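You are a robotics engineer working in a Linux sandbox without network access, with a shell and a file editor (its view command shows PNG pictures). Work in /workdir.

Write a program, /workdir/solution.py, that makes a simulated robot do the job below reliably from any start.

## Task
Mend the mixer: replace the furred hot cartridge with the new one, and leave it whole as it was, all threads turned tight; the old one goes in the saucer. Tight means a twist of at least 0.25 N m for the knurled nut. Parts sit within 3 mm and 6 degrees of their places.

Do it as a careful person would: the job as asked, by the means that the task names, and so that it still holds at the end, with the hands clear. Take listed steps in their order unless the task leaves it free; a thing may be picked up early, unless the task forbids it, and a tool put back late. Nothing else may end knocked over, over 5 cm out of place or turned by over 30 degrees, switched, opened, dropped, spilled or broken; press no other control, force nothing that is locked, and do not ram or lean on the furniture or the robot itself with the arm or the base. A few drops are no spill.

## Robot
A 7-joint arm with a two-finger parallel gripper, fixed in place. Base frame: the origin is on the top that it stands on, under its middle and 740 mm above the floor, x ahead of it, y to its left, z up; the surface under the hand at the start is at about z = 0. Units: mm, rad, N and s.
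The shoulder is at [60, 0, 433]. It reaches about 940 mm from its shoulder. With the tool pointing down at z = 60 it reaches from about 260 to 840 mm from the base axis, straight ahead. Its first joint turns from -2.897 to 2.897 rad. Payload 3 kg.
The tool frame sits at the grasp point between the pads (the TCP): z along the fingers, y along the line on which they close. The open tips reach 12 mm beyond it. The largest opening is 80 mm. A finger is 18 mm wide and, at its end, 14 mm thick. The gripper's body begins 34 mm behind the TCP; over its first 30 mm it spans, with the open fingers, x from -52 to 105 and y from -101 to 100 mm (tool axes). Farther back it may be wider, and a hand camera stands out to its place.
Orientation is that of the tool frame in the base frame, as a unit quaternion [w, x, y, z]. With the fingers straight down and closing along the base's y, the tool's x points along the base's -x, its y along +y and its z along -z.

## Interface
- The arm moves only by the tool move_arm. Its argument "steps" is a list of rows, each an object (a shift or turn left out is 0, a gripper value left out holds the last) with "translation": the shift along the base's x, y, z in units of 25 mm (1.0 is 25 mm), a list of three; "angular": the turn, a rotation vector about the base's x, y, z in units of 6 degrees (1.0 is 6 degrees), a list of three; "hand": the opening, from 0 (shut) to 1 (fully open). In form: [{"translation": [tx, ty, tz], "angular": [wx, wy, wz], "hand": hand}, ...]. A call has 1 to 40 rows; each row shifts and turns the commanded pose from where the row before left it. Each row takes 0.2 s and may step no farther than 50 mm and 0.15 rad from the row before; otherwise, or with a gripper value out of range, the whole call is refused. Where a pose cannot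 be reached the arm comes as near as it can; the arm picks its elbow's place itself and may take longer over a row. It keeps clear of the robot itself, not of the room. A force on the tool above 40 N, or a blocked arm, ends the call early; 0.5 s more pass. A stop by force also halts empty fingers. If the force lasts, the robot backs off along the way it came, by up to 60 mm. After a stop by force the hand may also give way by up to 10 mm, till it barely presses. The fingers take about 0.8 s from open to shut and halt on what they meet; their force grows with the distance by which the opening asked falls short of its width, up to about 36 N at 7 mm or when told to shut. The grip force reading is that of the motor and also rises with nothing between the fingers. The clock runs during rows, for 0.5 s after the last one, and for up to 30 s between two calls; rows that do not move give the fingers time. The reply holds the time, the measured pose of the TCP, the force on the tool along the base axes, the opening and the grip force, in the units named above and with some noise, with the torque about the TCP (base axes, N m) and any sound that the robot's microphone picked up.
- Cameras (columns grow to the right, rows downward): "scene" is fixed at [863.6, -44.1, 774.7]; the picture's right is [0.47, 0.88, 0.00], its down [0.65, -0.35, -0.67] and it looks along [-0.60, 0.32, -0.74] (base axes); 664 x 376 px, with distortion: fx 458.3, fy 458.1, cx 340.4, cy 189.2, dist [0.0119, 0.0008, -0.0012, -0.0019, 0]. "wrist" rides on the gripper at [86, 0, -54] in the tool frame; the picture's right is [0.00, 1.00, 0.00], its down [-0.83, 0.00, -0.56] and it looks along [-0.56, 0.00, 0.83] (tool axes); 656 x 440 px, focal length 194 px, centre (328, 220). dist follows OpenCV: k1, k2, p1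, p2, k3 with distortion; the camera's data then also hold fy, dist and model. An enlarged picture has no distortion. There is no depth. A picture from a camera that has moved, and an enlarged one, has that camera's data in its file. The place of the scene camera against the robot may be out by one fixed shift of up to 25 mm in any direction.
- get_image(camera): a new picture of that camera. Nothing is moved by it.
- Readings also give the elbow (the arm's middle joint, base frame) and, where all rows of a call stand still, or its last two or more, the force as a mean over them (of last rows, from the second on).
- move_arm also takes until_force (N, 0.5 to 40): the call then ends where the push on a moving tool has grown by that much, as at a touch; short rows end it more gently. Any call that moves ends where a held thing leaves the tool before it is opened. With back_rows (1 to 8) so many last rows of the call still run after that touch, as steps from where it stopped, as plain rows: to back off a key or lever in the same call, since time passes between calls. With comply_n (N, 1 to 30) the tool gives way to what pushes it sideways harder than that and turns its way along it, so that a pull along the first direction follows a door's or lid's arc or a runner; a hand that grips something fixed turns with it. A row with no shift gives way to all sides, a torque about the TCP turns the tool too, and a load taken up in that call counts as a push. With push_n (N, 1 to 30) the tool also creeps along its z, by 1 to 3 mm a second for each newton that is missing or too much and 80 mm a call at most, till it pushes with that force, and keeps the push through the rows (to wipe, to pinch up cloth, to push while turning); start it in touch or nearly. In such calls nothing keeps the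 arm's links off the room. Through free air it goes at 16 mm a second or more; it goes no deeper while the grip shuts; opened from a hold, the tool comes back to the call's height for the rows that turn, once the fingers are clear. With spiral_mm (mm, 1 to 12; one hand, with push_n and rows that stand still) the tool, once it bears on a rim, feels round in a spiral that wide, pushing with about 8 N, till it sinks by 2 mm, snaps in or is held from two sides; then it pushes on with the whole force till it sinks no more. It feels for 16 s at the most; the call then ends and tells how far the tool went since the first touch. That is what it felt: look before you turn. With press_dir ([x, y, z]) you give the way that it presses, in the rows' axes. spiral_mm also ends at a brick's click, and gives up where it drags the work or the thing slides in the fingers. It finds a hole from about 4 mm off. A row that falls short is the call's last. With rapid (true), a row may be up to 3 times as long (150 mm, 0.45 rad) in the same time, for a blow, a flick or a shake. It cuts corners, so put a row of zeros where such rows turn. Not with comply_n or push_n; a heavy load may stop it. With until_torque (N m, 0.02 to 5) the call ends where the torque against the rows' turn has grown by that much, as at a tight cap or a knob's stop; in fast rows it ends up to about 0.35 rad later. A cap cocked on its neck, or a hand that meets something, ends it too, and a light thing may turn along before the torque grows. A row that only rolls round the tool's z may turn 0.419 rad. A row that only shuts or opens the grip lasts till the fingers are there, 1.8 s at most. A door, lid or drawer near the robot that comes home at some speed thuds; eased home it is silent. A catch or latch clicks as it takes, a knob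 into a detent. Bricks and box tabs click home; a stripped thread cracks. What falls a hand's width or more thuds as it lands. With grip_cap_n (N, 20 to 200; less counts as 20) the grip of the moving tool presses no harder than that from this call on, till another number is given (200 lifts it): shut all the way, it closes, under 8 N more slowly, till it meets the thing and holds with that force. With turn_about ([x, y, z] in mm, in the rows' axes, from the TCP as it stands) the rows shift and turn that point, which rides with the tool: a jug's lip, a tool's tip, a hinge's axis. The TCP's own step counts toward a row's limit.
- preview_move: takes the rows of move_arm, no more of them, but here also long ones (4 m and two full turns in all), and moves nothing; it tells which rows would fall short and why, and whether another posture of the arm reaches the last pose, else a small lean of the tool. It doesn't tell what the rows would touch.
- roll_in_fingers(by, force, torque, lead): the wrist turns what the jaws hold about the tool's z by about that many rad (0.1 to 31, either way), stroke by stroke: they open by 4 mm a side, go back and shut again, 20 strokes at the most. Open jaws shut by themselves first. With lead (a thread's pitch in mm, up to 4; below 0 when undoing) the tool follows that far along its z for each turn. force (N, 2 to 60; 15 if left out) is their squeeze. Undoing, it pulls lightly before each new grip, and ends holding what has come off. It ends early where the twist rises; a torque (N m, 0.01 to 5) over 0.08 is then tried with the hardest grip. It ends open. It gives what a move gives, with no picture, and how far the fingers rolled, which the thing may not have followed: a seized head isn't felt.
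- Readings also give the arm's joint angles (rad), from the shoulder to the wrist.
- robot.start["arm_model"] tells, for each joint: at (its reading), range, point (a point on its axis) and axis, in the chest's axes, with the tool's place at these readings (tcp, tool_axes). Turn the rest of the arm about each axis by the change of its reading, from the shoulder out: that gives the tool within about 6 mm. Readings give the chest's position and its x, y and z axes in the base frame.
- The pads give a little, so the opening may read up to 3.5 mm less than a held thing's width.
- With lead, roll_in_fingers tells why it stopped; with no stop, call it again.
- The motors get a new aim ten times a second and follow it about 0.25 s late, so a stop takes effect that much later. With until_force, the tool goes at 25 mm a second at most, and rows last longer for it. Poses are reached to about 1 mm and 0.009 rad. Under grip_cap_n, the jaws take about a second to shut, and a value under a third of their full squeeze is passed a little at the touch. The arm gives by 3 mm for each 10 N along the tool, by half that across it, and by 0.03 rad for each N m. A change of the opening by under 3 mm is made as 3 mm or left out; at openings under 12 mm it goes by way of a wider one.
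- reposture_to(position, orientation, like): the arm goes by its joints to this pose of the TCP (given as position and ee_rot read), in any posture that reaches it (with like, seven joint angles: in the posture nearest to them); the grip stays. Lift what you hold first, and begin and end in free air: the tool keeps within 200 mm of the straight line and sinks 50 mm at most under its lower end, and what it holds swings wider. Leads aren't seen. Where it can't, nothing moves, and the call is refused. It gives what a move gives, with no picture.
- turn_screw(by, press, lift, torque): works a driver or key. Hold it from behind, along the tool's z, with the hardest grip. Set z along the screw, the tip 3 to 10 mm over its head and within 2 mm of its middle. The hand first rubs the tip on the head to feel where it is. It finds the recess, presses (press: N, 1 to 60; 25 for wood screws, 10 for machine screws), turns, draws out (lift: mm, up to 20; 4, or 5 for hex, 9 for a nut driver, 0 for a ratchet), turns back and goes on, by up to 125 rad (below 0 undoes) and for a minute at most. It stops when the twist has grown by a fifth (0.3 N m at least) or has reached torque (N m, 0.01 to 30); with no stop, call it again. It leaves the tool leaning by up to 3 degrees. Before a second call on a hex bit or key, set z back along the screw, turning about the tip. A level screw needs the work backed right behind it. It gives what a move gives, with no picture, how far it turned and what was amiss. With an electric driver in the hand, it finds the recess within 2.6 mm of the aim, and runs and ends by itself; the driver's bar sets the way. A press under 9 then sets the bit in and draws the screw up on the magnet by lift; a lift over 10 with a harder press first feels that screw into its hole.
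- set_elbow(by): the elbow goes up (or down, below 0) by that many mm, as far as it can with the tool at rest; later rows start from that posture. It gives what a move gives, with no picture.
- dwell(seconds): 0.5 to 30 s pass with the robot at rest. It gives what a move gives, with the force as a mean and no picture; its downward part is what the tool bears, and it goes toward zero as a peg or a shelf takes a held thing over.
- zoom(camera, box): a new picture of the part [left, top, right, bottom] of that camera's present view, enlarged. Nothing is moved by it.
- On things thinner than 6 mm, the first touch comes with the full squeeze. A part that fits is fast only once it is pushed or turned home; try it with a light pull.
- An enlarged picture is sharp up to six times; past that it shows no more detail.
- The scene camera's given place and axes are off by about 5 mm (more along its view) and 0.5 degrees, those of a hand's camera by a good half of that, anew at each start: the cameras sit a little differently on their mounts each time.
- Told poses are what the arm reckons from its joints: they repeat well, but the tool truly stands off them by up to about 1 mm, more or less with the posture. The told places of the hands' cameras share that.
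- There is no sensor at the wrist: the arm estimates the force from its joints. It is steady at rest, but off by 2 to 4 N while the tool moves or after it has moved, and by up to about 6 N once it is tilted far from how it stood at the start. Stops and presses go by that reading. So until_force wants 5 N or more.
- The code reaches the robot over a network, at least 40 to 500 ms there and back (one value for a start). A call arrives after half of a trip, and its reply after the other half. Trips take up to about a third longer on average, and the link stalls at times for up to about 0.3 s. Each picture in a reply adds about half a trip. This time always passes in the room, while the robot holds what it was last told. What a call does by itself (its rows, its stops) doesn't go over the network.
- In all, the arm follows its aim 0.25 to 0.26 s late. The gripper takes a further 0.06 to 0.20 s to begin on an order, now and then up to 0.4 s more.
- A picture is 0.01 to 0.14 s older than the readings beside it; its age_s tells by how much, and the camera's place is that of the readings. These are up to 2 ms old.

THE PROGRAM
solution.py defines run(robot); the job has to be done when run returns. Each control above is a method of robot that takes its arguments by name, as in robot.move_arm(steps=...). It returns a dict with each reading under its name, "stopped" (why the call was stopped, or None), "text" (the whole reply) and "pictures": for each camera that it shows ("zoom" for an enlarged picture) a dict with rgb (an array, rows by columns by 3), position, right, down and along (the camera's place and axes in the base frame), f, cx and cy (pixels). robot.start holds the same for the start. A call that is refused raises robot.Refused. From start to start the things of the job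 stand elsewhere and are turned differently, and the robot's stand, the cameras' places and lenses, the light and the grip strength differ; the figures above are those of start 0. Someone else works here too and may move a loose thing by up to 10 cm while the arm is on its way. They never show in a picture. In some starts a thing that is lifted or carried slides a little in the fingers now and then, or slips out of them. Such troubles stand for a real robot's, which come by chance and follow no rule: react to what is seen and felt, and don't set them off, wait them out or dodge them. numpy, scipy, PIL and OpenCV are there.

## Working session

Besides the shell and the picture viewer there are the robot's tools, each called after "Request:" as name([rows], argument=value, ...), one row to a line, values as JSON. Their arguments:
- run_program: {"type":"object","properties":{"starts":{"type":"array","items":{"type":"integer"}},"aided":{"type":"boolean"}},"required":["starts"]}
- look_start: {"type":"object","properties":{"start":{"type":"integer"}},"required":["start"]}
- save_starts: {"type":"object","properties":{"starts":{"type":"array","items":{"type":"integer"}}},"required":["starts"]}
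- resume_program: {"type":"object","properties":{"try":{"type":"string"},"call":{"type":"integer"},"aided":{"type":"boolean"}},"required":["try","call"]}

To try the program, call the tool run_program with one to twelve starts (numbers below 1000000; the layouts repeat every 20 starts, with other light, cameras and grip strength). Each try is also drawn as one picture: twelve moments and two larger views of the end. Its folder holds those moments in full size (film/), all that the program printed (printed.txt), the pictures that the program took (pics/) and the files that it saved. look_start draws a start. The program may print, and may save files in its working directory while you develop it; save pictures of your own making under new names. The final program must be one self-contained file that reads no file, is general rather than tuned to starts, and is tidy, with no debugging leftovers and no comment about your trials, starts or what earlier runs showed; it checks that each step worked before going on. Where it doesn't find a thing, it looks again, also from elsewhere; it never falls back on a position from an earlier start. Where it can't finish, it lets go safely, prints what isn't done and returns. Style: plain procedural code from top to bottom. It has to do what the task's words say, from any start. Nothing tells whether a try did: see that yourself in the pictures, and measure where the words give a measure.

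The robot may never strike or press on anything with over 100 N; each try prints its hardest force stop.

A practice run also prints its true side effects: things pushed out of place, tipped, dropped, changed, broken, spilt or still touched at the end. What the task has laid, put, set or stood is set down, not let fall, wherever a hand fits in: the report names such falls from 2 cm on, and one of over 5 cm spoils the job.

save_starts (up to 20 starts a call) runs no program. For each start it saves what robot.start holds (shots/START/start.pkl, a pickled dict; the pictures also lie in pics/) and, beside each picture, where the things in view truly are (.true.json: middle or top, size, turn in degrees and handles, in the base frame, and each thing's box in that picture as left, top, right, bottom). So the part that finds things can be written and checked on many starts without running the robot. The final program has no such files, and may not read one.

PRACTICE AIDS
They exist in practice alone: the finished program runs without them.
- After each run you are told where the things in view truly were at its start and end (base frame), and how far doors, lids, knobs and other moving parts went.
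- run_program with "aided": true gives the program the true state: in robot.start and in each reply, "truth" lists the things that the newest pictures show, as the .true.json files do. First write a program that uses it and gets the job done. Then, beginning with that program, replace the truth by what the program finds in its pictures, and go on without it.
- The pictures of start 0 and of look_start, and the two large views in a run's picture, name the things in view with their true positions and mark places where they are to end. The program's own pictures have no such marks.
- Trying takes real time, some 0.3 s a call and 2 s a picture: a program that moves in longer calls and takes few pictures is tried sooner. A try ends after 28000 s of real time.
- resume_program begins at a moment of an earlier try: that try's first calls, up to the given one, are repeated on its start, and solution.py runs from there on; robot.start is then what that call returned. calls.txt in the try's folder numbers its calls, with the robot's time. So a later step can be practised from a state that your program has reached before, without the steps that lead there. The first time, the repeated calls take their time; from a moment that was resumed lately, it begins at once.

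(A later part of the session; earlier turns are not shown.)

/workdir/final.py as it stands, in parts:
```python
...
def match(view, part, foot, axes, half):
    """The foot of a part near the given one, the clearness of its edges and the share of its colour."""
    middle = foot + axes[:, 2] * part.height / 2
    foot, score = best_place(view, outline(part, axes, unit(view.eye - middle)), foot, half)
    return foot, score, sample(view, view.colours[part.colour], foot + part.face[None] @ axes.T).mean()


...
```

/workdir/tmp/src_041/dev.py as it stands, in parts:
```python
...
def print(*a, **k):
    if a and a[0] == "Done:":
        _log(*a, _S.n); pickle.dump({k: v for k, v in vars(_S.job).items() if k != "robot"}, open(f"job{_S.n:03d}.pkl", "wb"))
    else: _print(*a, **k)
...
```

```bash
cd /workdir; cat src/e_steps.py
```

```text
# ---------------------------------------------------------------- handling the parts

def go_over_valve(job, height, opening=None, part=None, roll=0):
    """Bring the tool over the hot valve as it stands now; False if the part left the fingers on the way."""
    for _ in range(4):
        stopped = travel(job, [*job.hot, height], job.mixer_yaw + roll, opening, part)
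        if part and not holds(job, part):
            return False
        if not track_mixer(job):
            find_mixer(job, azimuth(job.hot), part)
        elif not stopped and np.linalg.norm(job.hot - job.aim[:2]) < 5:
            move(job, [*job.hot, height], job.mixer_yaw + roll)
            trim_aim(job)
            return not part or holds(job, part)
    raise Trouble("the way to the hot valve is blocked")


def held_depth(job, part):
    """How far the held part's foot is below the TCP: it may have slid in the fingers."""
    axes = job.axes @ np.diag([-1.0, 1.0, -1.0])
    view = look_at(job, job.tcp - (part.grip - part.height / 2) * axes[:, 2], 45)
    depths = part.grip + np.arange(-4, 16, 0.25)
    edges = outline(part, axes, unit(view.eye - job.tcp + (part.grip - part.height / 2) * axes[:, 2]))
    scores = np.max([edge_scores(view, edges, job.tcp - np.outer(depths, axes[:, 2]) + shift @ axes.T, 0.4)
                     for shift in square(0.8, 0.4)], axis=0)
    return max(depths[np.argmax(scores)], part.grip - 1) if scores.max() > 0.25 else part.grip


def is_on_valve(job, part):
    """Whether the part is on the hot valve, seen from above it with the fingers open."""
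    go_over_valve(job, 170, 80)
    view = look_at(job, np.array([*job.hot, part.seat + part.height / 2]), 45)
    feet = [np.array([*job.hot, part.seat + rise]) for rise in (0, 2.5, 5)]
    return best_match(view, part, feet, [spin(job.mixer_yaw)] * 3, 2) is not None


def unscrew(job):
    """Turn the gripped nut stroke by stroke till a light pull lifts it."""
    low, high = roll_range(job)
    height, turned = job.aim[2], 0
    while turned < 1900:
        stroke = job.mixer_yaw + high - job.yaw
        height, turned = height + NUT_PITCH * stroke / 360, turned + stroke
        move(job, [*job.hot, height], job.mixer_yaw + high, rest=2)
        if job.undone + turned > 900:
            force, before = job.reply["wrist_force"][2], job.tcp[2]
            move(job, [*job.hot, height + 3.5], rest=3)
            if job.tcp[2] - before > 2 and job.reply["wrist_force"][2] - force > -5:
                job.undone += turned
                return
            move(job, [*job.hot, height])
        regrip_nut(job, height, low)
    raise Trouble("the knurled nut does not come free")


def regrip_nut(job, height, roll):
    set_opening(job, NUT.width + 11)
    move(job, [*job.hot, height], job.mixer_yaw + roll)
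    trim_aim(job)
    set_opening(job, 0)
    if not holds(job, NUT):
        raise Trouble("the knurled nut is not between the fingers")


def tighten(job):
    """Run the nut down its thread and twist it tight."""
    low, high = roll_range(job)
    height, turned = NUT.seat + NUT.grip + 4, 0
    regrip_nut(job, height, high)
    while turned < 2200:
        height = max(height - NUT_PITCH * (high - low) / 360, NUT.seat + NUT.grip - 0.5)
        stopped = move(job, [*job.hot, height], job.mixer_yaw + low, until_torque=0.35, rest=2)
        turned += job.mixer_yaw + high - job.yaw
        regrip_nut(job, height, high)
        if (stopped and turned > job.undone - 250) or turned > job.undone + 150:
            twist = 0.5 if turned < job.undone + 400 else 0.38
            reply = note_reply(job, job.robot.roll_in_fingers(by=0.9, force=40, torque=twist, lead=NUT_PITCH))
            aim_here(job)
            if "torque asked" in reply["text"]:
                return
            regrip_nut(job, height, high)
    raise Trouble("the knurled nut does not get tight")


def take_off(job, part, top):
    """Lift a part off the hot valve, whose top is then at the given height; False if it slips out."""
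    for _ in range(3):
        go_over_valve(job, job.stack_top + 30, part.width + 20)
        stopped = move(job, [*job.hot, part.seat + part.grip], step=10, until_force=10)
        set_opening(job, 0)
        if not stopped and holds(job, part):
            break
        set_opening(job, part.width + 20)
    else:
        raise Trouble(f"the {part.name} cannot be gripped")
    job.held = part
    if part is NUT:
        unscrew(job)
    stopped = move(job, [*job.hot, job.aim[2] + 6], step=2) or move(job, [*job.hot, top + 16 + part.grip], step=12)
    if stopped and holds(job, part):
        raise Trouble(f"the {part.name} is stuck")
    job.stack_top = top
    return holds(job, part)


def free_spot(job, part, refused, pitch=0):
    """A bare place near the mixer with room for the hand, and a yaw at which the wrist bends freely to this pitch there."""
    spots = np.array([*job.hot, 0.0]) + square(450, 15)
    reaches = np.linalg.norm(spots[:, :2] - SHOULDER, axis=1)
    bare = np.maximum(map_value(job.bench, spots[:, :2]), map_value(job.tray, spots[:, :2]) * (abs(pitch) > 26))
    space = np.min([beside for beside, _ in solids(job, spots, part)], axis=0)
    usable = (reaches > 350 - abs(pitch)) & (reaches < 680) & (bare > 45) & (space > 60)
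    for other in refused:
        usable &= np.linalg.norm(spots[:, :2] - other[:2], axis=1) > 70
    best = (-np.inf, None, None)
    for spot, edge, room in zip(spots[usable], bare[usable], space[usable]):
        for turn in (0, -30, -60, 30, 60) if pitch else (0,):
            yaw, grip = azimuth(spot) + turn + 180 * (pitch < -14), spot + 15 * UP
            if abs(azimuth(spot)) > 100 or yaw > azimuth(spot) + 188 or reach(spot[:2] - 2.6 * pitched(yaw, pitch)) > 680:
                continue
            bodies = [arm_points(grip + 10 * UP, yaw, pitched(yaw, share * pitch), 80) for share in (0, 0.5, 1) if pitch]
            gap = clearance(job, np.vstack([*bodies, wrist_points(grip, sway=WRIST_SWAY)]), part).min()
            way = np.linalg.norm(spot[:2] - job.aim[:2]) + np.linalg.norm(spot[:2] - job.hot)
            score = min(edge, 100) + min(room, 90) + 1.5 * min(gap, 70) - 0.125 * way - 0.5 * abs(turn)
            score += (0.3 + 0.01 * abs(pitch)) * min(reach(spot), 420)
            if gap > 15 and score > best[0]:
                best = (score, spot + floor_at(job, spot) * UP, yaw)
    if best[1] is None:
        raise Trouble(f"there is no room for the {part.name}")
    return best[1:]


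def lower_onto(job, part, end, lean=(0.0, 0.0)):
    """Lower the held part till it rests with the TCP at about this end, and let go; False if it does not."""
    for _ in range(2):
        move(job, end - 6 * UP, lean=lean, step=3, until_force=6)
        if not holds(job, part):
            return False
        if job.tcp[2] < end[2] + 5:
            set_opening(job, part.width + 18)
            job.held = None
            return True
    move(job, job.aim + 20 * UP, lean=lean)
    return False


def park(job, part):
    """Stand the held part on the bench; False if it slips out."""
    refused = []
    while len(refused) < 4:
        spot, yaw = free_spot(job, part, refused)
        yaw, _ = best_yaw(job, spot + part.grip * UP, part.width + 22, yaw)
        stopped = travel(job, spot + (part.grip + 25) * UP, yaw, part=part)
        if holds(job, part) and not stopped and lower_onto(job, part, spot + held_depth(job, part) * UP):
            job.places[part.name] = placed(part, [*job.tcp[:2], 0], spin(yaw))
            move(job, spot + (part.grip + 40) * UP)
            return True
        if not holds(job, part):
            return False
        refused.append(spot)
    raise Trouble(f"the {part.name} cannot be set down")


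def best_release(part, foot, axes):
    """For a part that lies so in the tool's frame: the cost, the pitch and the TCP's height of the best way to let it go.

    It is stood up if it can be, else laid on its side, from where the next grip can stand it up.
    """
    options = []
    for pitch in range(-44, 71, 2):
        tool = tool_axes(0, pitched(0, pitch))
        touch = overhang(part, tool @ axes) - tool[2] @ foot
        fall = max(3 - hand_points(np.zeros(3), tool, 0)[:, 2].min() - touch, 0)
        tilt = np.degrees(np.arccos(np.clip(tool[2] @ axes[:, 2], -1, 1)))
        if fall < 12:
            options.append(((tilt if tilt < 42 else 100 + 1.5 * abs(tilt - 90)) + 2.5 * fall + 0.3 * abs(pitch), pitch, touch + fall))
    return min(options)


def pinches(place):
    """How the fingers may close on a part: the line, the middle, the opening, and whether the part keeps its attitude."""
    part, axis = place.part, place.axes[:, 2]
    if part is HEAD:
        closings = [place.axes @ spin(turn)[:, 1] for turn in range(0, 360, 45 if 0.3 < abs(axis[2]) < 0.8 else 90)]
    else:
        closings = [unit(np.cross(axis, np.cross(way, axis))) for way in ring(1, 0, 24) if abs(way @ axis) < 0.6]
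    found = [(closing, place.foot + part.waist * axis, min(2 * part.radius + 22, 80), True) for closing in closings]
    body = (np.vstack(part.pieces) - part.height / 2 * UP) @ place.axes.T
    for closing in ring(1, 0, 24):
        low, high = (body @ closing).min(), (body @ closing).max()
        found.append((closing, middle_of(place) + (low + high) / 2 * closing, min(high - low + 12, 80), False))
    return found


def askew_grips(job, place):
    """Ways to take a part with a pitched hand: first those that leave it most nearly upright, last those that only get it free."""
    part = place.part
    floor = place.foot[2] - overhang(part, place.axes)
    beneath = SimpleNamespace(**vars(job))
    if np.linalg.norm(place.foot[:2] - job.hot) < 25:
        beneath.stack_top = floor
    options = []
    for closing, waist, opening, firm in pinches(place):
        for pitch in (0, -14, 14, -28, 28):
            lean = lean_of(Rotation.from_rotvec(pitch * closing, degrees=True).apply(unit(closing * closing[2] - UP)))
            level = tilted(lean).T @ closing
            yaw = azimuth(waist) + 40 + wrap(np.degrees(np.arctan2(-level[0], level[1])) - azimuth(waist) - 40)
            outward = max(lean @ unit(waist[:2] - SHOULDER), 0) * (reach(waist) < 730)
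            tool = tool_axes(yaw, lean)
            grip = waist - max(2, (waist[2] - floor - 17.5) / tool[2, 2]) * tool[:, 2]
            if abs(yaw - azimuth(waist) - 40) > 148 or np.linalg.norm(lean) > 40 or outward > 16 or not within_arm(grip, tool[:, 2]):
                continue
            way = np.array([grip - back * tool[:, 2] for back in range(0, 330, 15)])
            gaps = clearance(beneath, np.array([arm_points(position, yaw, lean, opening) for position in way]), part).min(axis=1)
            free = lift_needed(job, np.array([arm_points(position, yaw, (0, 0), opening, part) for position in way]), part) == 0
            free &= (way[:, 2] > floor + part.height + 45) & (gaps > 20) & within_arm(way, -UP)
            gap = gaps[:np.argmax(free) + 1].min()
            if free.any() and gap > 3 and hand_points(grip, tool, opening)[:, 2].min() > floor_at(job, waist) + 1:
                cost, *release = best_release(part, tool.T @ (place.foot - grip), tool.T @ place.axes) if firm else (300, 0, max(grip[2] - floor, 15))
                cost += 0.15 * np.linalg.norm(lean) + 1.5 * outward + 0.02 * abs(yaw - azimuth(grip)) - 0.6 * min(gap, 20)
                cost -= 0.5 * min(clearance(job, wrist_points(grip, lean, WRIST_SWAY), part).min(), 20)
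                options.append((cost, SimpleNamespace(yaw=yaw, lean=lean, opening=opening, grip=grip, entry=way[np.argmax(free)], release=release)))
    return [way for _, way in sorted(options, key=lambda option: option[0])]


def take_askew(job, place):
    """Lift a part with a pitched hand; returns the way it is held, or None if it is not in the fingers."""
    ways = askew_grips(job, place)
    if winding(job) > 0.7:
        unwind(job)
    while ways:
        way = ways[0]
        ways = [other for other in ways if abs(other.yaw - way.yaw) > 25 or np.linalg.norm(other.lean - way.lean) > 10]
        tool = tool_axes(way.yaw, way.lean)
        if travel(job, way.entry, way.yaw, way.opening) or not in_reach(job, between((way.entry, tool), (way.grip, tool), 30)):
            continue
        stopped = move(job, way.entry, lean=way.lean, until_force=15) or move(job, way.grip, lean=way.lean, step=10, until_force=10)
        touched = np.linalg.norm(job.tcp - way.grip) < 25
        if not stopped:
            set_opening(job, 0)
        move(job, way.entry, lean=way.lean, step=10, until_force=20)
        move(job, way.entry, until_force=20)
        raise_elbow(job)
        if touched:
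            return None if stopped or job.reply["opening"] < 4 else way
    raise Trouble(f"the {place.part.name} is out of the hand's reach")


def set_right(job, place):
    """Take a part that lies askew or out of plain reach to a free spot, as nearly upright as can be; returns where it may be now."""
    part, way = place.part, take_askew(job, place)
    if not way:
        return middle_of(place)
    job.held = part
    del job.places[part.name]
    pitch, height = way.release
    refused = []
    while len(refused) < 4:
        spot, yaw = free_spot(job, part, refused, pitch)
        lean, above = pitched(yaw, pitch), spot + max(height + 40, np.interp(reach(spot), (300, 450), (200, 50))) * UP
        stopped = (travel(job, above, yaw, part=part) or move(job, above, lean=lean, until_force=15)
                   or move(job, spot + (height + 25) * UP, lean=lean, until_force=15))
        if not stopped and job.reply["opening"] > 4:
            move(job, spot + (height - 2) * UP, lean=lean, step=3, until_force=6)
        end = job.tcp
        if job.reply["opening"] < 4 or end[2] < spot[2] + height + 10:
            job.held = None
            set_opening(job, 2 * part.radius + 18)
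            note_reply(job, job.robot.dwell(seconds=1))
            move(job, job.aim - 45 * job.axes[:, 2], lean=lean, step=10, until_force=15)
            move(job, job.aim + 70 * UP, lean=lean)
            move(job, job.aim)
            return end
        move(job, above, lean=lean)
        move(job, above)
        raise_elbow(job)
        refused.append(spot)
    raise Trouble(f"the {part.name} cannot be set down")


def pick(job, part):
    """Grip a loose part from above, wherever and however it lies now."""
    opening, hindered = min(part.width + 22, 80), 0
    for attempt in range(12):
        place = job.places[part.name]
        grip = place.foot + part.grip * UP
        yaw, gap = best_yaw(job, grip, opening, yaw_of(place.axes), 90 if part is HEAD else 5, skip=part)
        if not stands(job, place) or min(gap, clearance(job, wrist_points(grip), part).min() - 8) < 2 or hindered > 1:
            search(job, part, set_right(job, place) if attempt else middle_of(place))
            hindered = 0
            continue
        stopped = travel(job, grip + HOVER * UP, yaw, opening)
        seen = turned_match(look_at(job, middle_of(place), 50), part, place.foot, 14)
        if not seen:
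            search(job, part, place.foot)
            seen = job.places[part.name]
        if not stands(job, seen):
            continue
        if part is HEAD:
            yaw += wrap(yaw_of(seen.axes) - yaw, 90)
        job.places[part.name] = placed(part, seen.foot, spin(yaw))
        if np.linalg.norm(seen.foot - place.foot) > 6:
            continue
        hindered += 1
        grip = seen.foot + part.grip * UP
        if stopped or travel(job, grip + HOVER * UP, yaw, opening):
            continue
        if not move(job, grip, step=10, until_force=10):
            set_opening(job, 0)
            if holds(job, part):
                del job.places[part.name]
                job.held = part
                return
            set_opening(job, opening)
        move(job, grip + HOVER * UP)
        search(job, part, seen.foot)
    raise Trouble(f"the {part.name} cannot be picked up")


def find_fallen(job, part):
    """After a slip: True if the part is on its seat on the hot valve, else find where it lies."""
    job.held, fell, top = None, job.tcp, job.stack_top
    job.stack_top = max(top, part.seat + part.height)
    note_reply(job, job.robot.dwell(seconds=2))
    if np.linalg.norm(fell[:2] - job.hot) < 30 and is_on_valve(job, part):
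        return True
    job.stack_top = top
    search(job, part, fell)
    return False


def lay_in_saucer(job):
    """Stand the held old cartridge in the saucer, leaning the hand where that is far; False if it does not end there."""
    for _ in range(5):
        saucer = job.places[SAUCER.name].foot
        outward = np.array([*unit(saucer[:2] - SHOULDER), 0.0])
        spot = saucer - outward * np.clip(reach(saucer) - 750, 0, 24)
        angle = np.clip((reach(spot) - 760) / 4.4, 0, 25)
        lean = outward[:2] * angle
        rest = spot + (SAUCER_FLOOR + OLD.radius * np.sin(np.radians(angle))) * UP
        down = tool_axes(0, lean)[:, 2]
        yaw, _ = best_yaw(job, rest - OLD.grip * down, 27, azimuth(spot), lean=lean, skip=SAUCER)
        above = np.array([*polar(min(reach(spot), 740), azimuth(spot)), 105])
        stopped = travel(job, above, yaw, part=OLD) or move(job, rest - OLD.grip * down + 40 * UP, lean=lean, until_force=10)
        if not holds(job, OLD):
            return False
        depth = held_depth(job, OLD)
        seen = best_match(look(job), SAUCER, [saucer], [np.eye(3)], 24)
        if not seen:
            move(job, above)
            seen = find_saucer(job, saucer)
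        job.places[SAUCER.name] = seen
        if not stopped and np.linalg.norm(seen.foot - saucer) < 8 and lower_onto(job, OLD, rest - depth * down, lean):
            move(job, job.aim - 40 * down, lean=lean)
            move(job, above)
            job.places[OLD.name] = placed(OLD, spot + SAUCER_FLOOR * UP, np.eye(3))
            return is_in_saucer(job)
        if not holds(job, OLD):
            return False
        move(job, above)
    raise Trouble("the old cartridge cannot be put in the saucer")


def is_in_saucer(job):
    saucer = job.places[SAUCER.name].foot
    return any(area > 60 and np.linalg.norm((place - saucer)[:2]) < 55 for place, area in blobs(look_at(job, saucer + 20 * UP, 75), OLD.colour, 20))


def find_saucer(job, near):
    for turn in (0, -20, 20):
        facing = azimuth(near) + turn
        travel(job, [*polar(np.clip(reach(near) - 80, 350, 700), facing), 300], facing, part=job.held)
        seen = spot_saucer(look(job))
        if seen:
            return seen
    raise Trouble("the saucer is not to be seen")


def put_on(job, part, entry):
    """Lower the held part onto the hot valve, whose top is at entry, till it is home; False if it slips out."""
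    home = part.seat + (5 if part is NUT else 0)
    roll = roll_range(job)[1] if part is NUT else 0
    for _ in range(3):
        if not go_over_valve(job, entry + 16 + part.grip, part=part, roll=roll):
            return False
        depth = held_depth(job, part)
        move(job, [*job.hot, entry + 4 + depth])
        if not move(job, [*job.hot, home + depth + 3], step=2.5, until_force=12):
            move(job, [*job.hot, home + depth - 7], step=1.5, until_force=22 if part is BUTTON else 12)
        if holds(job, part) and job.tcp[2] - depth > home + 3:
            follow(job, [], rest=10, push_n=8, spiral_mm=3)
            move(job, [*job.aim[:2], home + depth - 7], step=2, until_force=14)
        if not holds(job, part):
            return False
        if job.tcp[2] - depth < home + 3:
            return True
        move(job, [*job.aim[:2], entry + 16 + depth], step=8)
    raise Trouble(f"the {part.name} does not go home")


def press_button_home(job):
    """The button's catch snaps as it takes and pops as it lets go."""
    for force in (18, 26):
        catches = [sound for sound in job.sounds if "snap" in sound or "pop" in sound]
        if catches and catches[-1].rfind("snap") > catches[-1].rfind("pop"):
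            return
        go_over_valve(job, 165, 0)
        set_opening(job, 0)
        move(job, [*job.hot, 138], step=3, until_force=force)
        move(job, [*job.hot, 165])


def lies_well(job, place, dropped):
    """Whether a part can stay where it is; the old cartridge is to be set down in the saucer, not dropped into it."""
    if place.part is OLD:
        return floor_at(job, middle_of(place)) == SAUCER_FLOOR and not (dropped and askew_grips(job, place))
    return stands(job, place) and box_distance(from_mixer(job, place.foot), *BOARD) > 40


def remove(job, part, top):
    """Take a part off the hot valve: the old cartridge goes in the saucer, any other on the bench."""
    put_away = lay_in_saucer if part is OLD else lambda job: park(job, part)
    on_valve = True
    for _ in range(8):
        if not on_valve:
            pick(job, part)
        if (not on_valve or take_off(job, part, top)) and put_away(job):
            return
        dropped = job.held is part
        on_valve = find_fallen(job, part)
        if not on_valve and lies_well(job, job.places[part.name], dropped):
            return
    raise Trouble(f"the {part.name} keeps slipping out")


def refit(job, part):
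    """Fetch a part and fit it on the hot valve."""
    entry = job.stack_top
    for _ in range(8):
        pick(job, part)
        if put_on(job, part, entry):
            if part is NUT:
                tighten(job)
            set_opening(job, part.width + 18)
            job.held, job.stack_top = None, max(STEM_TOP, part.seat + part.height)
            move(job, [*job.hot, 170])
            if is_on_valve(job, part):
                return
            search(job, part, job.tcp)
        elif find_fallen(job, part):
            if take_off(job, part, entry) and park(job, part):
                continue
            find_fallen(job, part)
        job.stack_top = entry
    raise Trouble(f"the {part.name} cannot be fitted")


def leave(job):
    """Set down whatever is still held and take the hand away."""
    if job.held and holds(job, job.held):
        if np.linalg.norm(job.tcp[:2] - job.hot) < 10 and job.tcp[2] - job.held.grip < STEM_TOP:
            set_opening(job, job.held.width + 18)
        else:
            move(job, [*job.aim[:2], job.held.grip - 6], step=5, until_force=6)
            set_opening(job, job.held.width + 18)
    if job.hot is not None and np.linalg.norm(job.tcp[:2] - job.hot) < 10:
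        move(job, job.aim, max(job.yaw, job.mixer_yaw))
    move(job, [*job.aim[:2], max(job.aim[2], 300)], until_force=15)


def run(robot):
    job = SimpleNamespace(robot=robot, sounds=[], mount=np.zeros(6), hot=None, label=np.array(MARKS[0][1], float),
                          room=None, places={}, held=None, stack_top=136, undone=0)
    note_reply(job, robot.start)
    aim_here(job)
    job.lens = prepared(robot.start["pictures"]["wrist"], job.mount)
    job.lens.eye, job.lens.axes = job.axes.T @ (job.lens.eye - job.tcp), job.axes.T @ job.lens.axes
    steps = [("find the things", survey, ()),
             ("locate the hot valve", calibrate, ()),
             ("take off the index button", remove, (BUTTON, 124)),
             ("take off the cross head", remove, (HEAD, STEM_TOP)),
             ("take off the shroud", remove, (SHROUD, STEM_TOP)),
             ("unscrew the knurled nut", remove, (NUT, STEM_TOP)),
             ("put the old cartridge in the saucer", remove, (OLD, SOCKET_TOP)),
             ("fit the new cartridge", refit, (NEW,)),
             ("screw the knurled nut tight", refit, (NUT,)),
             ("fit the shroud", refit, (SHROUD,)),
             ("fit the cross head", refit, (HEAD,)),
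             ("fit the index button", refit, (BUTTON,)),
             ("press the index button home", press_button_home, ())]
    try:
        while steps:
            _, action, arguments = steps[0]
            action(job, *arguments)
            print("Done:", steps.pop(0)[0])
    except (Trouble, robot.Refused) as trouble:
        print(f"Stopped: {trouble}. Not done: {'; '.join(step[0] for step in steps)}.")
    leave(job)
```

```bash
cd /workdir; cat src/dev.py tmp/v.py tmp/t11.py tmp/cl.sh tmp/lg.sh tmp/mkexp.sh; cat tmp/dump.py tmp/mont.py
```

```text
# ======== dev only
import pickle, sys
_T = {"index button": "hot index button", "cross head": "cross head", "shroud": "chrome shroud", "knurled nut": "knurled nut",
      "old cartridge": "furred hot cartridge", "new cartridge": "new cartridge", "saucer": "saucer"}
_S = SimpleNamespace(n=0, truth=None, job=None, log=open("log.txt", "w"))
np.set_printoptions(suppress=True, linewidth=200)
def _log(*a):
    j = _S.job
    print(f"{j.reply['time_s']:.0f}" if j else "", *a, file=_S.log, flush=True)
def _true(part):
    f = [t for t in _S.truth or [] if t["name"] == _T[part.name]]
    j = _S.job
    if j.hot is not None:
        f = [t for t in f if np.linalg.norm(np.subtract(t["centre"][:2], on_mixer(j, [150, 0, 0])[:2])) > 20 or t["centre"][2] < 60]
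    return f[0] if f else None
class _Rec:
    def __init__(s, r): s.r, s.start, s.Refused = r, r.start, r.Refused
    def __getattr__(s, name):
        def call(**k):
            r = getattr(s.r, name)(**k); _S.n += 1
            _S.truth = r.get("truth", _S.truth)
            import traceback; who = [f.f_code.co_name for f, _ in traceback.walk_stack(sys._getframe())]
            who = [w for w in who if w not in ("look", "look_at", "follow", "move", "wrapped", "call", "travel", "set_opening", "in_reach", "<genexpr>", "<listcomp>")][0]
            j = _S.job
            if r.get("pictures"):
                pic = dict(list(r["pictures"].values())[0]); pic["rgb"] = cv2.imencode(".jpg", pic["rgb"], [1, 97, cv2.IMWRITE_JPEG_SAMPLING_FACTOR, cv2.IMWRITE_JPEG_SAMPLING_FACTOR_444])[1]
                pickle.dump(dict(tag=who, pic=pic, tcp=j.tcp, axes=j.axes, mount=j.mount, truth=r.get("truth"), hot=j.hot, yaw=getattr(j, "mixer_yaw", None), label=j.label), open(f"d{_S.n:03d}_{who}.pkl", "wb"))
            elif name == "preview_move":
                if "would fall short" in r: print(f"    #{_S.n} preview {str(r['would fall short'])[:150]}", file=_S.log, flush=True)
            else:
                ex = [l[:70] for l in r["text"].split("\n") if l.startswith(("heard", "stopped", "fingers rolled")) or "out of reach" in l]
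                print(f"    #{_S.n} {r['time_s']:.0f} {who} {name[:4]} p{r['position']} o{r['opening']} F{r['wrist_force']} Tz{r['ft_torque'][2]} q{np.round(r['joint angles'], 1).tolist()} {ex or ''}", file=_S.log, flush=True)
            return r
        return call
def _wrap(name, after):
    f = globals()[name]
    def wrapped(*a, **k):
        if a and hasattr(a[0], "robot"): _S.job = a[0]
        r = f(*a, **k); after(r, *a, **k); return r
    globals()[name] = wrapped
def _mix(job):
    m = [t for t in _S.truth or [] if t["name"] == "spare mixer tap"]
    if not m: return f"hot {np.round(job.hot, 1)} yaw {job.mixer_yaw:.1f}"
    c = [t["centre"][:2] for t in _S.truth if "centre" in t and np.linalg.norm(job.hot - t["centre"][:2]) < 8 and t["centre"][2] < 100]
    return f"hot err {np.round(job.hot - (np.mean(c, 0) if c else m[0]['centre'][:2] + spin(m[0]['yaw'])[:2, :2] @ [-75, -23.7]), 1)} yaw {job.mixer_yaw:.1f}/{m[0]['yaw']}"
def _pl(part, p):
    t = _true(part)
    return f"{part.name} " + (f"{np.round(p.foot, 1)} yaw {yaw_of(p.axes):.0f} up {p.axes[2, 2]:.1f}" if p else "None") + (f" true {t['centre']} yaw {t['yaw']} tilt {t['tilt']}" if t else "")
def _depth(r, job, part):
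    t = _true(part)
    _log("depth", part.name, r - part.grip, f"true {np.round(job.axes.T @ (np.array(t['centre']) - job.tcp) - [0, 0, part.grip - part.height / 2], 1)} tilt {t['tilt']}" if t else "")
_last = {}
_wrap("note_reply", lambda r, *a: None)
_wrap("match", lambda r, v, part, *a: _last.setdefault("m", []).append((round(float(r[1]), 2), round(float(r[2]), 2))))
_wrap("match_label", lambda r, *a: _last.update(l=round(float(r.score), 2)))
def _bm(r, v, part, *a):
    m = _last.pop("m"); _log("  match", _pl(part, r), max(m, key=lambda x: x[0] + .4 * x[1]))
_wrap("best_match", _bm)
_wrap("track_mixer", lambda r, job, *a: _log("track", r, _last["l"], _mix(job)))
_wrap("fit_mount", lambda r, job, *a: _log("mount", r, np.round(job.mount, 2), "label", np.round(job.label, 1), _mix(job)))
_wrap("held_depth", _depth)
def _sv(r, job):
    _log("survey", [_pl(p.part, p) for p in job.places.values()]); np.savez_compressed("maps.npz", bench=job.bench.astype(np.int16), room=job.room.astype(np.int16), tray=job.tray.astype(np.int16))
_wrap("survey", _sv)
_wrap("free_spot", lambda r, job, part, *a: _log("spot", part.name, np.round(r[0]), round(r[1] - azimuth(r[0]))))
_wrap("search", lambda r, job, part, *a: (_log("SEARCH", _pl(part, job.places[part.name])), print("SEARCH", _pl(part, job.places[part.name]))))
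_wrap("unwind", lambda r, job: _log("UNWIND"))
_wrap("unscrew", lambda r, job: _log("undone", job.undone))
_wrap("askew_grips", lambda r, job, place, *a: _log("grips", _pl(place.part, place), len(r), [(round(w.yaw), np.round(w.lean).tolist(), np.round(w.entry).tolist(), np.round(w.release).tolist()) for w in r[:3]]))
_wrap("set_right", lambda r, job, place: (_log("RIGHTED", place.part.name, np.round(r)), print("RIGHTED", place.part.name)))
_wrap("inspect", lambda r, job, part, *a: _log(f"pose {r[0]:.2f} mid {np.round(middle_of(r[1]), 1)} axis {np.round(r[1].axes[:, 2], 2)}", _pl(part, r[1])))
_wrap("suspects", lambda r, job, view, part: _log("suspects", part.name, np.round(r).tolist()))
_wrap("is_in_saucer", lambda r, job: _log("insaucer", r))
_ff = find_fallen
def find_fallen(job, part):
    _log("SLIP", part.name, np.round(job.tcp)); print("SLIP", part.name, np.round(job.tcp), "call", _S.n)
    return _ff(job, part)
_print, _run = print, run
def print(*a, **k):
    if a and a[0] == "Done:":
        _log(*a, _S.n); pickle.dump({k: v for k, v in vars(_S.job).items() if k != "robot"}, open(f"job{_S.n:03d}.pkl", "wb"))
    else: _print(*a, **k)
def run(robot):
    _run(_Rec(robot))
import sys,glob,pickle,time
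sys.path.insert(0,'/workdir/tmp');from dump import load
exec(open('/workdir/final.py').read())
np.set_printoptions(suppress=True,linewidth=170)
def draw(view,pts,name,col=(0,255,0),im=None):
    im=view.told['rgb'][...,::-1].copy() if im is None else im
    for u in project(view,pts):cv2.circle(im,tuple(((u-.5)*16).astype(int)),20,col,-1,cv2.LINE_AA,4)
    cv2.imwrite(f'/workdir/tmp/d/{name}.png',im);return im
def tr(d,n):return [t for t in d['truth'] if t['name']==n]
def mixer(d):
    m=tr(d,'spare mixer tap')[0];return SimpleNamespace(mixer_yaw=m['yaw'],hot=np.array(m['centre'][:2])+spin(m['yaw'])[:2,:2]@[-75,-23.7])
exec(open('/workdir/tmp/v.py').read())
import re
parts={p.name:p for p in (BUTTON,HEAD,SHROUD,NUT,OLD,NEW,SAUCER)}
def ck(run,step):
    m=re.search(r'Done: '+step+r'.* (\d+)\n',open(run+'/log.txt').read())
    if not m:return None
    job=SimpleNamespace(**pickle.load(open(f'{run}/job{int(m.group(1)):03d}.pkl','rb')))
    for p in job.places.values():p.part=parts[p.part.name]
    addwall(job)
    return job
def addwall(job):
    ticks = np.arange(-MAP_HALF, MAP_HALF + 1, MAP_CELL, dtype=float)
    grid = np.dstack(np.meshgrid(ticks, ticks))
    distances=lambda free:MAP_CELL * cv2.distanceTransform(free.astype(np.uint8), cv2.DIST_L2, 5)
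    job.wall = back_edge(grid, (distances((job.bench > 0) | (distances(job.tray == 0) < 20)) > 20) & (job.room > 20))
if __name__=='__main__':
  for run in sorted(glob.glob('/workdir/runs/03[56]_start2[01]*'),key=lambda r:r[-3:]):
    job=ck(run,'unscrew')
    if not job:continue
    job.stack_top=80;job.aim=np.array([*job.hot,150.]);job.yaw=job.mixer_yaw
    s=job.places['saucer'].foot
    outward = np.array([*unit(s[:2] - SHOULDER), 0.0]);spot = s - outward * np.clip(reach(s) - 750, 0, 24)
    yaw,_=best_yaw(job,spot+59*UP,27,azimuth(spot),skip=SAUCER)
    above = np.array([*polar(min(reach(spot), 740), azimuth(spot)), 105])
    c=tracks(job,above,yaw,9,OLD)[0]
    print(run[-3:],'saucer',from_mixer(job,s).round(),round(reach(s)),'yaw',round(yaw-job.mixer_yaw),'zmax',round(max(p[2] for p,_ in c)),[tuple(from_mixer(job,p).round().astype(int).tolist()) for p,_ in c[::4]],{k[:3]+k[-2:]:from_mixer(job,v.foot).round().astype(int).tolist() for k,v in job.places.items() if k!='saucer'})
#!/bin/sh
# compact call log without inspect/previews
grep -v "inspect\|sightings\|preview" /workdir/runs/$1/log.txt | sed -E 's/ F\[[^]]*\] Tz[-0-9.]*//; s/ +/ /g; s/\. / /g; s/\.0([],])/\1/g; s/index |cross |knurled | cartridge//g; s/stopped in row//; s/out of reach, approached as far as the arm can/OOR/' | cut -c1-${2:-130}
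#!/bin/sh
# lg.sh run : compact log
grep -v "^    #" /workdir/runs/$1/log.txt | grep -v "match index.*123\. \]" | sed -E 's/ +/ /g; s/\. / /g; s/index |cross |knurled | cartridge//g' | cut -c1-${2:-130}
#!/bin/sh
# mkexp.sh checkpoint.pkl body.py : dev solution that resumes from a checkpoint
cd /workdir; ./build.sh >/dev/null
python - "$1" >> solution.py <<'P'
import sys,base64,zlib,pickle
j=pickle.load(open(sys.argv[1],'rb'))
j['lens'].tones=None;j['lens'].colours=None;j['lens'].told={k:(v*0 if k=='rgb' else v) for k,v in j['lens'].told.items()}
j['reply']=None
print("_CK=",repr(base64.b64encode(zlib.compress(pickle.dumps(j),9)).decode()))
print('''
def _resume(robot):
    import base64, zlib
    job = SimpleNamespace(**pickle.loads(zlib.decompress(base64.b64decode(_CK))))
    job.robot = _Rec(robot); _S.job = None
    parts = {p.name: p for p in (BUTTON, HEAD, SHROUD, NUT, OLD, NEW, SAUCER)}
    for p in job.places.values(): p.part = parts[p.part.name]
    if not hasattr(job, "wall"):
        ticks = np.arange(-MAP_HALF, MAP_HALF + 1, MAP_CELL, dtype=float)
        distances=lambda free:MAP_CELL * cv2.distanceTransform(free.astype(np.uint8), cv2.DIST_L2, 5)
        job.wall = back_edge(np.dstack(np.meshgrid(ticks, ticks)), (distances((job.bench > 0) | (distances(job.tray == 0) < 20)) > 20) & (job.room > 20))
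    note_reply(job, robot.start); aim_here(job); _S.truth = robot.start.get("truth")
    return job
''')
P
cat "$2" >> solution.py; python -m py_compile solution.py; wc -c solution.py
import sys,pickle,cv2,glob,os,numpy as np
# dump.py run pattern... -> tmp/d/<run>_<name>.png
os.makedirs('tmp/d',exist_ok=True)
def load(f):
    d=pickle.load(open(f,'rb'));d['pic']['rgb']=cv2.imdecode(d['pic']['rgb'],1);return d
if __name__=='__main__':
    for f in sys.argv[1:]:
        d=load(f);o='tmp/d/'+f.split('/')[-2][:3]+'_'+os.path.basename(f)[:-4]+'.png'
        cv2.imwrite(o,d['pic']['rgb'][...,::-1]);print(o)
import sys,cv2,numpy as np
# mont.py out cols scale files...
out=sys.argv[1];cols=int(sys.argv[2]);sc=float(sys.argv[3]);fs=sys.argv[4:]
ims=[cv2.imread(f) for f in fs]
h=max(i.shape[0] for i in ims);w=max(i.shape[1] for i in ims)
L=[]
for i,f in zip(ims,fs):
    a=np.zeros((h,w,3),np.uint8);a[:i.shape[0],:i.shape[1]]=i
    a=cv2.resize(a,None,fx=sc,fy=sc,interpolation=cv2.INTER_AREA if sc<1 else cv2.INTER_CUBIC)
    cv2.putText(a,f.split('/')[-1][:-4],(4,16),0,.5,(0,255,255),1);L.append(a)
while len(L)%cols:L.append(np.zeros_like(L[0]))
cv2.imwrite(out,np.vstack([np.hstack(L[i:i+cols]) for i in range(0,len(L),cols)]))
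```

```bash
cd /workdir; sh tmp/lg.sh 048_start255 150 | grep -v "track True" | tail -40; cat runs/048_start255/printed.txt; sh tmp/cl.sh 048_start255 150 | tail -50
```

```text
50 mount True [-0.5 1.83 -0.75 -0.06 -0.05 -0.03] label [ -0.2 -40.9 35 ] hot err [-0.3 -0.1] yaw -36.7/-37.0
50 Done: locate the hot valve 45
63 spot button [529 4 0.] 0
69 depth button 0.75 true [ 0.2 -0.6 0.4] tilt 0
74 Done: take off the button 59
88 spot head [679 139 0.] 0
95 depth head 0.5 true [ 0.5 -0.1 0.1] tilt 0
100 Done: take off the head 73
116 spot shroud [423 -11 0.] 0
122 depth shroud -1 true [-0 -0.3 -0.2] tilt 0
127 Done: take off the shroud 87
276 undone 1099.507861163656
279 spot nut [514 139 0.] 0
285 depth nut -0.25 true [ 0 -0.8 -0.2] tilt 1
290 Done: unscrew the nut 177
305 SLIP old [296 229 137.]
312 suspects old [[258.0, 227.0, 12.0]]
332 pose 0.78 mid [259.4 227.8 12 ] axis [ 0.04 -1 0 ] old [258.2 257.8 12 ] yaw 92 up 0.0 true [260.0, 229.0, 12.0] yaw 3.0 tilt 90
332 SEARCH old [258.2 257.8 12 ] yaw 92 up 0.0 true [260.0, 229.0, 12.0] yaw 3.0 tilt 90
343 suspects old [[260.0, 227.0, 12.0]]
362 pose 0.77 mid [259.6 227.8 12 ] axis [ 0.04 -1 0 ] old [258.3 257.8 12 ] yaw 92 up 0.0 true [260.0, 229.0, 12.0] yaw 3.0 tilt 90
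362 SEARCH old [258.3 257.8 12 ] yaw 92 up 0.0 true [260.0, 229.0, 12.0] yaw 3.0 tilt 90
362 grips old [258.3 257.8 12 ] yaw 92 up 0.0 true [260.0, 229.0, 12.0] yaw 3.0 tilt 90 26 [(92, [-0.0, -0.0], [260.0, 212.0, 108.0], [70.0, 49.0]), (
377 UNWIND
394 spot old [ 3 364 4.] 0
417 RIGHTED old [ 3 364 54.]
420 suspects old [[0.0, 376.0, 34.0]]
440 pose 0.83 mid [ 1.7 374.6 34 ] axis [0 0 1.] old [ 1.7 374.6 4 ] yaw -0 up 1.0 true [2.0, 375.0, 34.0] yaw -8.0 tilt 0
440 SEARCH old [ 1.7 374.6 4 ] yaw -0 up 1.0 true [2.0, 375.0, 34.0] yaw -8.0 tilt 0
448 match old [ 1.8 374.6 4 ] yaw 99 up 1.0 true [2.0, 375.0, 34.0] yaw -8.0 tilt 0 (0.64, 1.0)
462 depth old 0.25 true [-0.4 0.3 0.3] tilt 0
462 match saucer [625.4 297.3 0 ] yaw -0 up 1.0 true [624.0, 297.0, 12.0] yaw 10.0 tilt 0 (0.56, 0.88)
469 insaucer True
469 Done: put the old in the saucer 271
476 match new [ 93.6 304.4 4 ] yaw 84 up 1.0 true [94.0, 305.0, 34.0] yaw 7.0 tilt 0 (0.71, 0.79)
487 depth new -1 true [-1.2 0.6 -0.7] tilt 0
497 match new [303.3 347.8 62 ] yaw -36 up 1.0 true [303.0, 349.0, 92.0] yaw -78.0 tilt 0 (0.58, 1.0)
497 Done: fit the new 293
503 match nut [514.1 138.7 0 ] yaw 17 up 1.0 true [514.0, 139.0, 12.0] yaw 3.0 tilt 0 (0.67, 1.0)
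515 depth nut 0.5 true [-0.4 0 0 ] tilt 0
SLIP old cartridge [296. 229. 137.] call 187
SEARCH old cartridge [258.2 257.8  12. ] yaw 92 up 0.0 true [260.0, 229.0, 12.0] yaw 3.0 tilt 90
SEARCH old cartridge [258.3 257.8  12. ] yaw 92 up 0.0 true [260.0, 229.0, 12.0] yaw 3.0 tilt 90
RIGHTED old cartridge
SEARCH old cartridge [  1.7 374.6   4. ] yaw -0 up 1.0 true [2.0, 375.0, 34.0] yaw -8.0 tilt 0
Stopped: the knurled nut is not between the fingers. Not done: screw the knurled nut tight; fit the shroud; fit the cross head; fit the index button; press the index button home.
 #267 466 lower_onto move p[626.3, 297.9, 58.9] o8.3 q[0.7, 0.9, -0.2, 1.7, 0.4, 0.5, -0.2] [' 16: the force on the tool changed by as much as was ask
 #268 467 lower_onto move p[626.3, 297.9, 58.9] o27.4 q[0.7, 0.9, -0.2, 1.7, 0.4, 0.5, -0.2] 
 #269 468 lay_in_saucer move p[625.8, 297.7, 98.7] o27.4 q[0.7, 0.8, -0.3, 1.8, 0.4, 0.6, -0.2] 
 #270 469 lay_in_saucer move p[625.7, 297.4, 105.2] o27.4 q[0.7, 0.8, -0.3, 1.8, 0.4, 0.6, -0.2] 
469 insaucer True
469 Done: put the old in the saucer 271
 #273 476 pick move p[92.2, 305.5, 97.9] o31.4 q[1.4, 0.4, 0.2, 2.9, 0.6, -0.1, 0.1] 
476 match new [ 93.6 304.4 4 ] yaw 84 up 1.0 true [94, 305, 34] yaw 7.0 tilt 0 (0.71, 0.79)
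 #276 477 pick move p[93.2, 304.2, 98.1] o31.4 q[1.4, 0.4, 0.2, 2.9, 0.6, -0.1, 0.1] 
 #277 480 pick move p[93.2, 304.1, 59.4] o31.4 q[1.3, 0.6, 0.2, 2.8, 0.6, -0.3, 0.1] 
 #278 481 pick move p[93.1, 304.2, 59.5] o8.2 q[1.3, 0.6, 0.3, 2.8, 0.5, -0.3, 0.1] 
 #280 486 go_over_valve move p[302.9, 348.3, 152.6] o8.2 q[1.6, 0.3, -0.5, 2.6, 0.6, 0.3, 1.2] 
486 track True 0.73 hot err [-0.2 -0.7] yaw -36.4/-36.0
 #282 487 go_over_valve move p[302.7, 348.2, 152.3] o8.2 q[1.6, 0.3, -0.5, 2.6, 0.6, 0.3, 1.1] 
487 depth new -1 true [-1.2 0.6 -0.7] tilt 0
 #284 488 put_on move p[303.2, 348.6, 139.1] o8.2 q[1.5, 0.4, -0.5, 2.6, 0.7, 0.3, 1.1] 
 #285 490 put_on move p[303.1, 348.7, 119.6] o8.2 q[1.5, 0.4, -0.4, 2.5, 0.8, 0.2, 1] 
 #286 492 put_on move p[303, 348.8, 117.4] o8.2 q[1.5, 0.5, -0.4, 2.5, 0.8, 0.2, 1] [' 6: the force on the tool changed by as much as was aske']
 #287 493 refit move p[303, 348.8, 117.4] o27.2 q[1.5, 0.5, -0.4, 2.5, 0.8, 0.2, 1] 
 #288 494 refit move p[303.2, 347.7, 169.4] o27.2 q[1.7, 0.3, -0.6, 2.6, 0.5, 0.3, 1.2] 
 #290 496 go_over_valve move p[303.4, 347.7, 169.6] o80.0 q[1.7, 0.3, -0.6, 2.6, 0.5, 0.3, 1.2] 
496 track True 0.73 hot err [-0.1 -0.7] yaw -36.4/-36.0
 #292 497 go_over_valve move p[303.4, 347.7, 169.7] o80.0 q[1.7, 0.3, -0.6, 2.6, 0.5, 0.3, 1.2] 
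497 match new [303.3 347.8 62 ] yaw -36 up 1.0 true [303, 349, 92] yaw -78.0 tilt 0 (0.58, 1.0)
497 Done: fit the new 293
 #295 503 pick move p[514.2, 139.7, 59] o63.0 q[2.4, -1, -2.3, 2.2, -1.4, 0.6, 0.9] 
503 match nut [514.1 138.7 0 ] yaw 17 up 1.0 true [514, 139, 12] yaw 3.0 tilt 0 (0.67, 1.0)
 #298 505 pick move p[513.6, 138.3, 59.1] o63.0 q[2.4, -1, -2.3, 2.2, -1.4, 0.6, 0.9] 
 #299 507 pick move p[513.4, 138.5, 22.1] o63.0 q[2.5, -1.1, -2.4, 2.2, -1.5, 0.7, 1] 
 #300 508 pick move p[513.6, 138.6, 21.9] o39.4 q[2.5, -1.1, -2.4, 2.2, -1.5, 0.7, 1] 
 #302 514 go_over_valve move p[302.6, 348.1, 159.5] o39.4 q[2.7, -0.9, -1.9, 2.5, -1.3, 0.8, 1.7] 
514 track True 0.73 hot err [-0.1 -0.8] yaw -36.4/-36.0
 #304 515 go_over_valve move p[302.6, 347.9, 159.5] o39.4 q[2.7, -0.9, -1.9, 2.5, -1.3, 0.8, 1.7] 
515 depth nut 0.5 true [-0.4 0 0 ] tilt 0
 #306 516 put_on move p[302.8, 348.2, 147.7] o39.4 q[2.7, -0.9, -2, 2.5, -1.4, 0.8, 1.8] 
 #307 521 put_on move p[302.5, 348.6, 98.9] o39.4 q[2.7, -1.1, -2, 2.4, -1.6, 0.9, 1.8] 
 #308 523 put_on move p[302.6, 348.5, 95.3] o39.4 q[2.7, -1.2, -2, 2.4, -1.6, 1, 1.8] [' 7: the force on the tool changed by as much as was aske']
 #309 524 regrip_nut move p[302.6, 348.5, 95.3] o52.3 q[2.7, -1.2, -2, 2.4, -1.6, 1, 1.8] 
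 #310 525 regrip_nut move p[303.3, 347.6, 94.1] o52.3 q[2.7, -1.2, -2, 2.4, -1.7, 1, 1.8] 
 #311 526 regrip_nut move p[302.8, 348.5, 93.8] o39.4 q[2.7, -1.2, -2, 2.4, -1.6, 1, 1.8] 
 #312 527 tighten move p[302.3, 347.4, 94.2] o39.4 q[2.5, -1.7, -1.9, 2.5, -1.9, 1.5, 2.1] ['OOR: row 3 (row 3: joint 2,']
 #313 529 regrip_nut move p[302.3, 347.4, 94.2] o52.3 q[2.5, -1.7, -1.9, 2.5, -1.9, 1.5, 2.1] 
 #314 531 regrip_nut move p[304.1, 347.1, 95] o52.3 q[2.6, -1.4, -1.9, 2.4, -1.8, 1.2, 1.1] 
 #315 533 regrip_nut move p[301.7, 348.4, 94.9] o39.2 q[2.6, -1.4, -1.9, 2.4, -1.8, 1.2, 1.1] 
 #316 536 tighten move p[298.8, 348.6, 93] o0.0 q[2.6, -1.5, -1.9, 2.4, -1.8, 1.3, 2] [' 7: the held thing left the tool; the commanded pose is ']
 #317 537 regrip_nut move p[298.8, 348.6, 93] o51.5 q[2.6, -1.5, -1.9, 2.4, -1.8, 1.3, 2] 
 #318 538 regrip_nut move p[303.2, 348.1, 93.6] o51.5 q[2.6, -1.5, -1.9, 2.4, -1.8, 1.3, 1.8] 
 #319 540 regrip_nut move p[299.1, 348.4, 94.7] o0.0 q[2.6, -1.5, -1.9, 2.4, -1.8, 1.3, 1.8] 
 #320 540 leave move p[299.1, 348.4, 94.7] o0.0 q[2.6, -1.5, -1.9, 2.4, -1.8, 1.3, 1.8] 
 #321 549 leave move p[302.8, 347.8, 299.9] o0.0 q[2.5, -1.4, -1.4, 2.5, -1.3, 1.5, 1.7] 
```

```bash
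cd /workdir; grep -h insaucer runs/048_start263/log.txt; cat runs/048_start263/printed.txt
```

```text
313 insaucer True
SEARCH cross head [519.7 122.    0. ] yaw 5 up 1.0 true [519.0, 122.0, 12.0] yaw 7.0 tilt 0
```

```bash
cd /workdir; cat > tmp/wind.py <<'E'
import glob,re,sys,numpy as np
for run in sorted(sum([glob.glob(f'runs/{p}_start*') for p in sys.argv[1:]],[])):
    w={};u=0
    for l in open(run+'/log.txt'):
        if 'UNWIND' in l:u+=1
        m=re.match(r'\s+#(\d+) \d+ (\w+) .* q(\[[^]]*\])',l)
        if not m:continue
        q=eval(m.group(3));k=m.group(2)
        k={'take_off':'v','put_on':'v','tighten':'n','unscrew':'n','pick':'p','lower_onto':'l'}.get(k)
        if k:w[k]=max(w.get(k,(0,0,0)),(round(max(abs(q[2]),abs(q[4])-1),1),q[1],q[4]))
    if w and max(v[0] for v in w.values())>0.85:print(run[5:],'U',u,w)
E
python tmp/wind.py 035 036 041 048
```

```text
035_start202 U 0 {'v': (0.4, 0.4, -0.5), 'l': (0.3, 1.2, -0.4), 'n': (0.1, 0.5, -0.3), 'p': (1.0, 0.6, -2.0)}
036_start215 U 0 {'v': (0.2, 0.3, -0.2), 'l': (0.1, 0.8, -0.2), 'n': (0.1, 0.5, 0.4), 'p': (0.9, 0.6, -1.9)}
036_start218 U 0 {'v': (0.7, 0.2, 0.7), 'l': (0.3, 0.9, -0.7), 'n': (0.3, 0.5, 1.3), 'p': (2.3, -1.4, -1.3)}
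036_start219 U 0 {'v': (0.6, 0.1, -0.3), 'l': (0.5, 1.0, -0.8), 'n': (0.3, 0.5, -1.3), 'p': (1.0, 0.6, -2.0)}
041_start247 U 0 {'v': (1.1, -0.0, 0.0), 'l': (0.4, 0.9, -0.8), 'n': (0.3, 0.4, -0.7), 'p': (0.2, 1.1, -0.3)}
041_start249 U 0 {'v': (1.2, 0.6, 1.4), 'l': (0.6, 1.2, -0.9), 'n': (0.3, 0.4, 1.3), 'p': (1.1, 0.6, 2.1)}
041_start251 U 0 {'v': (0.7, 0.4, -0.8), 'l': (0.8, 0.8, -1.8), 'n': (0.4, 0.5, -0.9), 'p': (1.2, 0.6, -2.2)}
048_start255 U 1 {'v': (2.0, -0.9, -1.4), 'l': (0.2, 0.9, 0.4), 'n': (1.9, -1.5, -1.8), 'p': (2.4, -1.1, -1.5)}
048_start257 U 0 {'v': (2.1, -0.8, 1.2), 'l': (0.4, 1.3, -0.5), 'n': (0.4, 0.6, -0.8), 'p': (2.5, -0.8, 1.5)}
048_start259 U 0 {'v': (0.7, 0.2, -0.7), 'l': (0.4, 1.0, -0.6), 'n': (0.1, 0.4, -0.3), 'p': (1.0, 0.6, -2.0)}
```

```bash
cd /workdir; ls runs/048_start255 | grep -v "^d[0-9]"; ls runs/048_start255/film; sed -n '/^31[0-9] /p' runs/048_start255/calls.txt | cut -c1-260 | head -12
```

```text
calls.txt
film
film.png
job016.pkl
job045.pkl
job059.pkl
job073.pkl
job087.pkl
job177.pkl
job271.pkl
job293.pkl
log.txt
maps.npz
pics
printed.txt
solution.py
00_0s.png
01_32s.png
02_57s.png
03_80s.png
04_106s.png
05_140s.png
06_175s.png
07_222s.png
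08_278s.png
09_350s.png
10_446s.png
11_549s.png
310 524.8 s move_arm
311 526.0 s move_arm
312 527.4 s move_arm
313 528.8 s move_arm
314 531.0 s move_arm
315 532.6 s move_arm
316 536.0 s move_arm
317 537.4 s move_arm
318 538.4 s move_arm
319 539.6 s move_arm
```

```bash
cd /workdir; for r in 048_start257 036_start218; do echo $r; grep "^    #" runs/$r/log.txt | grep -v preview | awk '{print}' | python -c "
import sys,re
prev=None;n=0
for l in sys.stdin:
    m=re.match(r'\s+#(\d+) \d+ (\w+) \w+ p(\[[^]]*\]).* q(\[[^]]*\])',l);q=eval(m.group(4));s=m.group(1)+' '+m.group(2)+m.group(3)+m.group(4)
    if abs(q[2])>1.2:
        if prev:print(prev);prev=None
        n+=1
        if n<14:print('  ',s)
    else:prev=s
"; done
```

```text
048_start257
360 inspect[330.8, 169.1, 229.6][-0.2, -0.3, 0.9, 3.0, 0.6, 0.5, -0.3]
   363 inspect[366.8, 289.7, 229.8][-0.9, -0.4, 1.7, 2.6, 0.7, 0.6, 1.4]
   366 pick[405.4, 204.0, 52.7][-1.7, -0.8, 2.5, 2.4, 1.5, 0.4, -1.8]
   369 pick[406.6, 204.6, 52.8][-1.7, -0.8, 2.5, 2.4, 1.5, 0.4, -1.8]
   370 pick[406.2, 204.8, 14.3][-1.7, -0.9, 2.5, 2.3, 1.6, 0.5, -1.9]
   371 pick[406.3, 204.7, 14.4][-1.7, -0.9, 2.5, 2.3, 1.6, 0.5, -1.9]
   373 go_over_valve[418.3, 298.4, 154.5][-1.2, -0.8, 2.1, 2.4, 1.2, 0.7, 0.0]
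   375 go_over_valve[418.1, 299.3, 155.3][-1.2, -0.8, 2.1, 2.4, 1.2, 0.7, 0.0]
   377 put_on[418.3, 298.6, 142.9][-1.3, -0.8, 2.1, 2.4, 1.2, 0.7, 0.0]
   378 put_on[418.3, 299.5, 140.6][-1.3, -0.8, 2.1, 2.4, 1.2, 0.7, 0.0]
   379 put_on[419.8, 298.8, 136.9][-1.3, -0.8, 2.1, 2.4, 1.2, 0.7, 0.0]
   380 refit[419.8, 298.8, 136.8][-1.3, -0.8, 2.1, 2.4, 1.2, 0.7, 0.0]
   381 refit[418.5, 299.0, 170.2][-1.2, -0.7, 2.0, 2.4, 1.2, 0.7, 0.1]
   383 go_over_valve[418.7, 298.9, 169.9][-1.2, -0.8, 2.0, 2.4, 1.2, 0.7, 0.1]
036_start218
343 go_over_valve[290.8, 257.5, 169.7][1.8, 0.1, -0.8, 2.9, 0.5, 0.2, 1.2]
   346 pick[685.0, 169.6, 51.5][2.6, -1.3, -2.2, 1.6, -1.2, 0.9, 0.6]
   349 pick[684.7, 170.0, 51.5][2.6, -1.3, -2.2, 1.6, -1.2, 0.9, 0.6]
   350 pick[683.6, 170.0, 13.0][2.7, -1.4, -2.3, 1.6, -1.3, 0.9, 0.6]
   351 pick[683.6, 169.8, 13.1][2.7, -1.4, -2.3, 1.6, -1.3, 0.9, 0.6]
```

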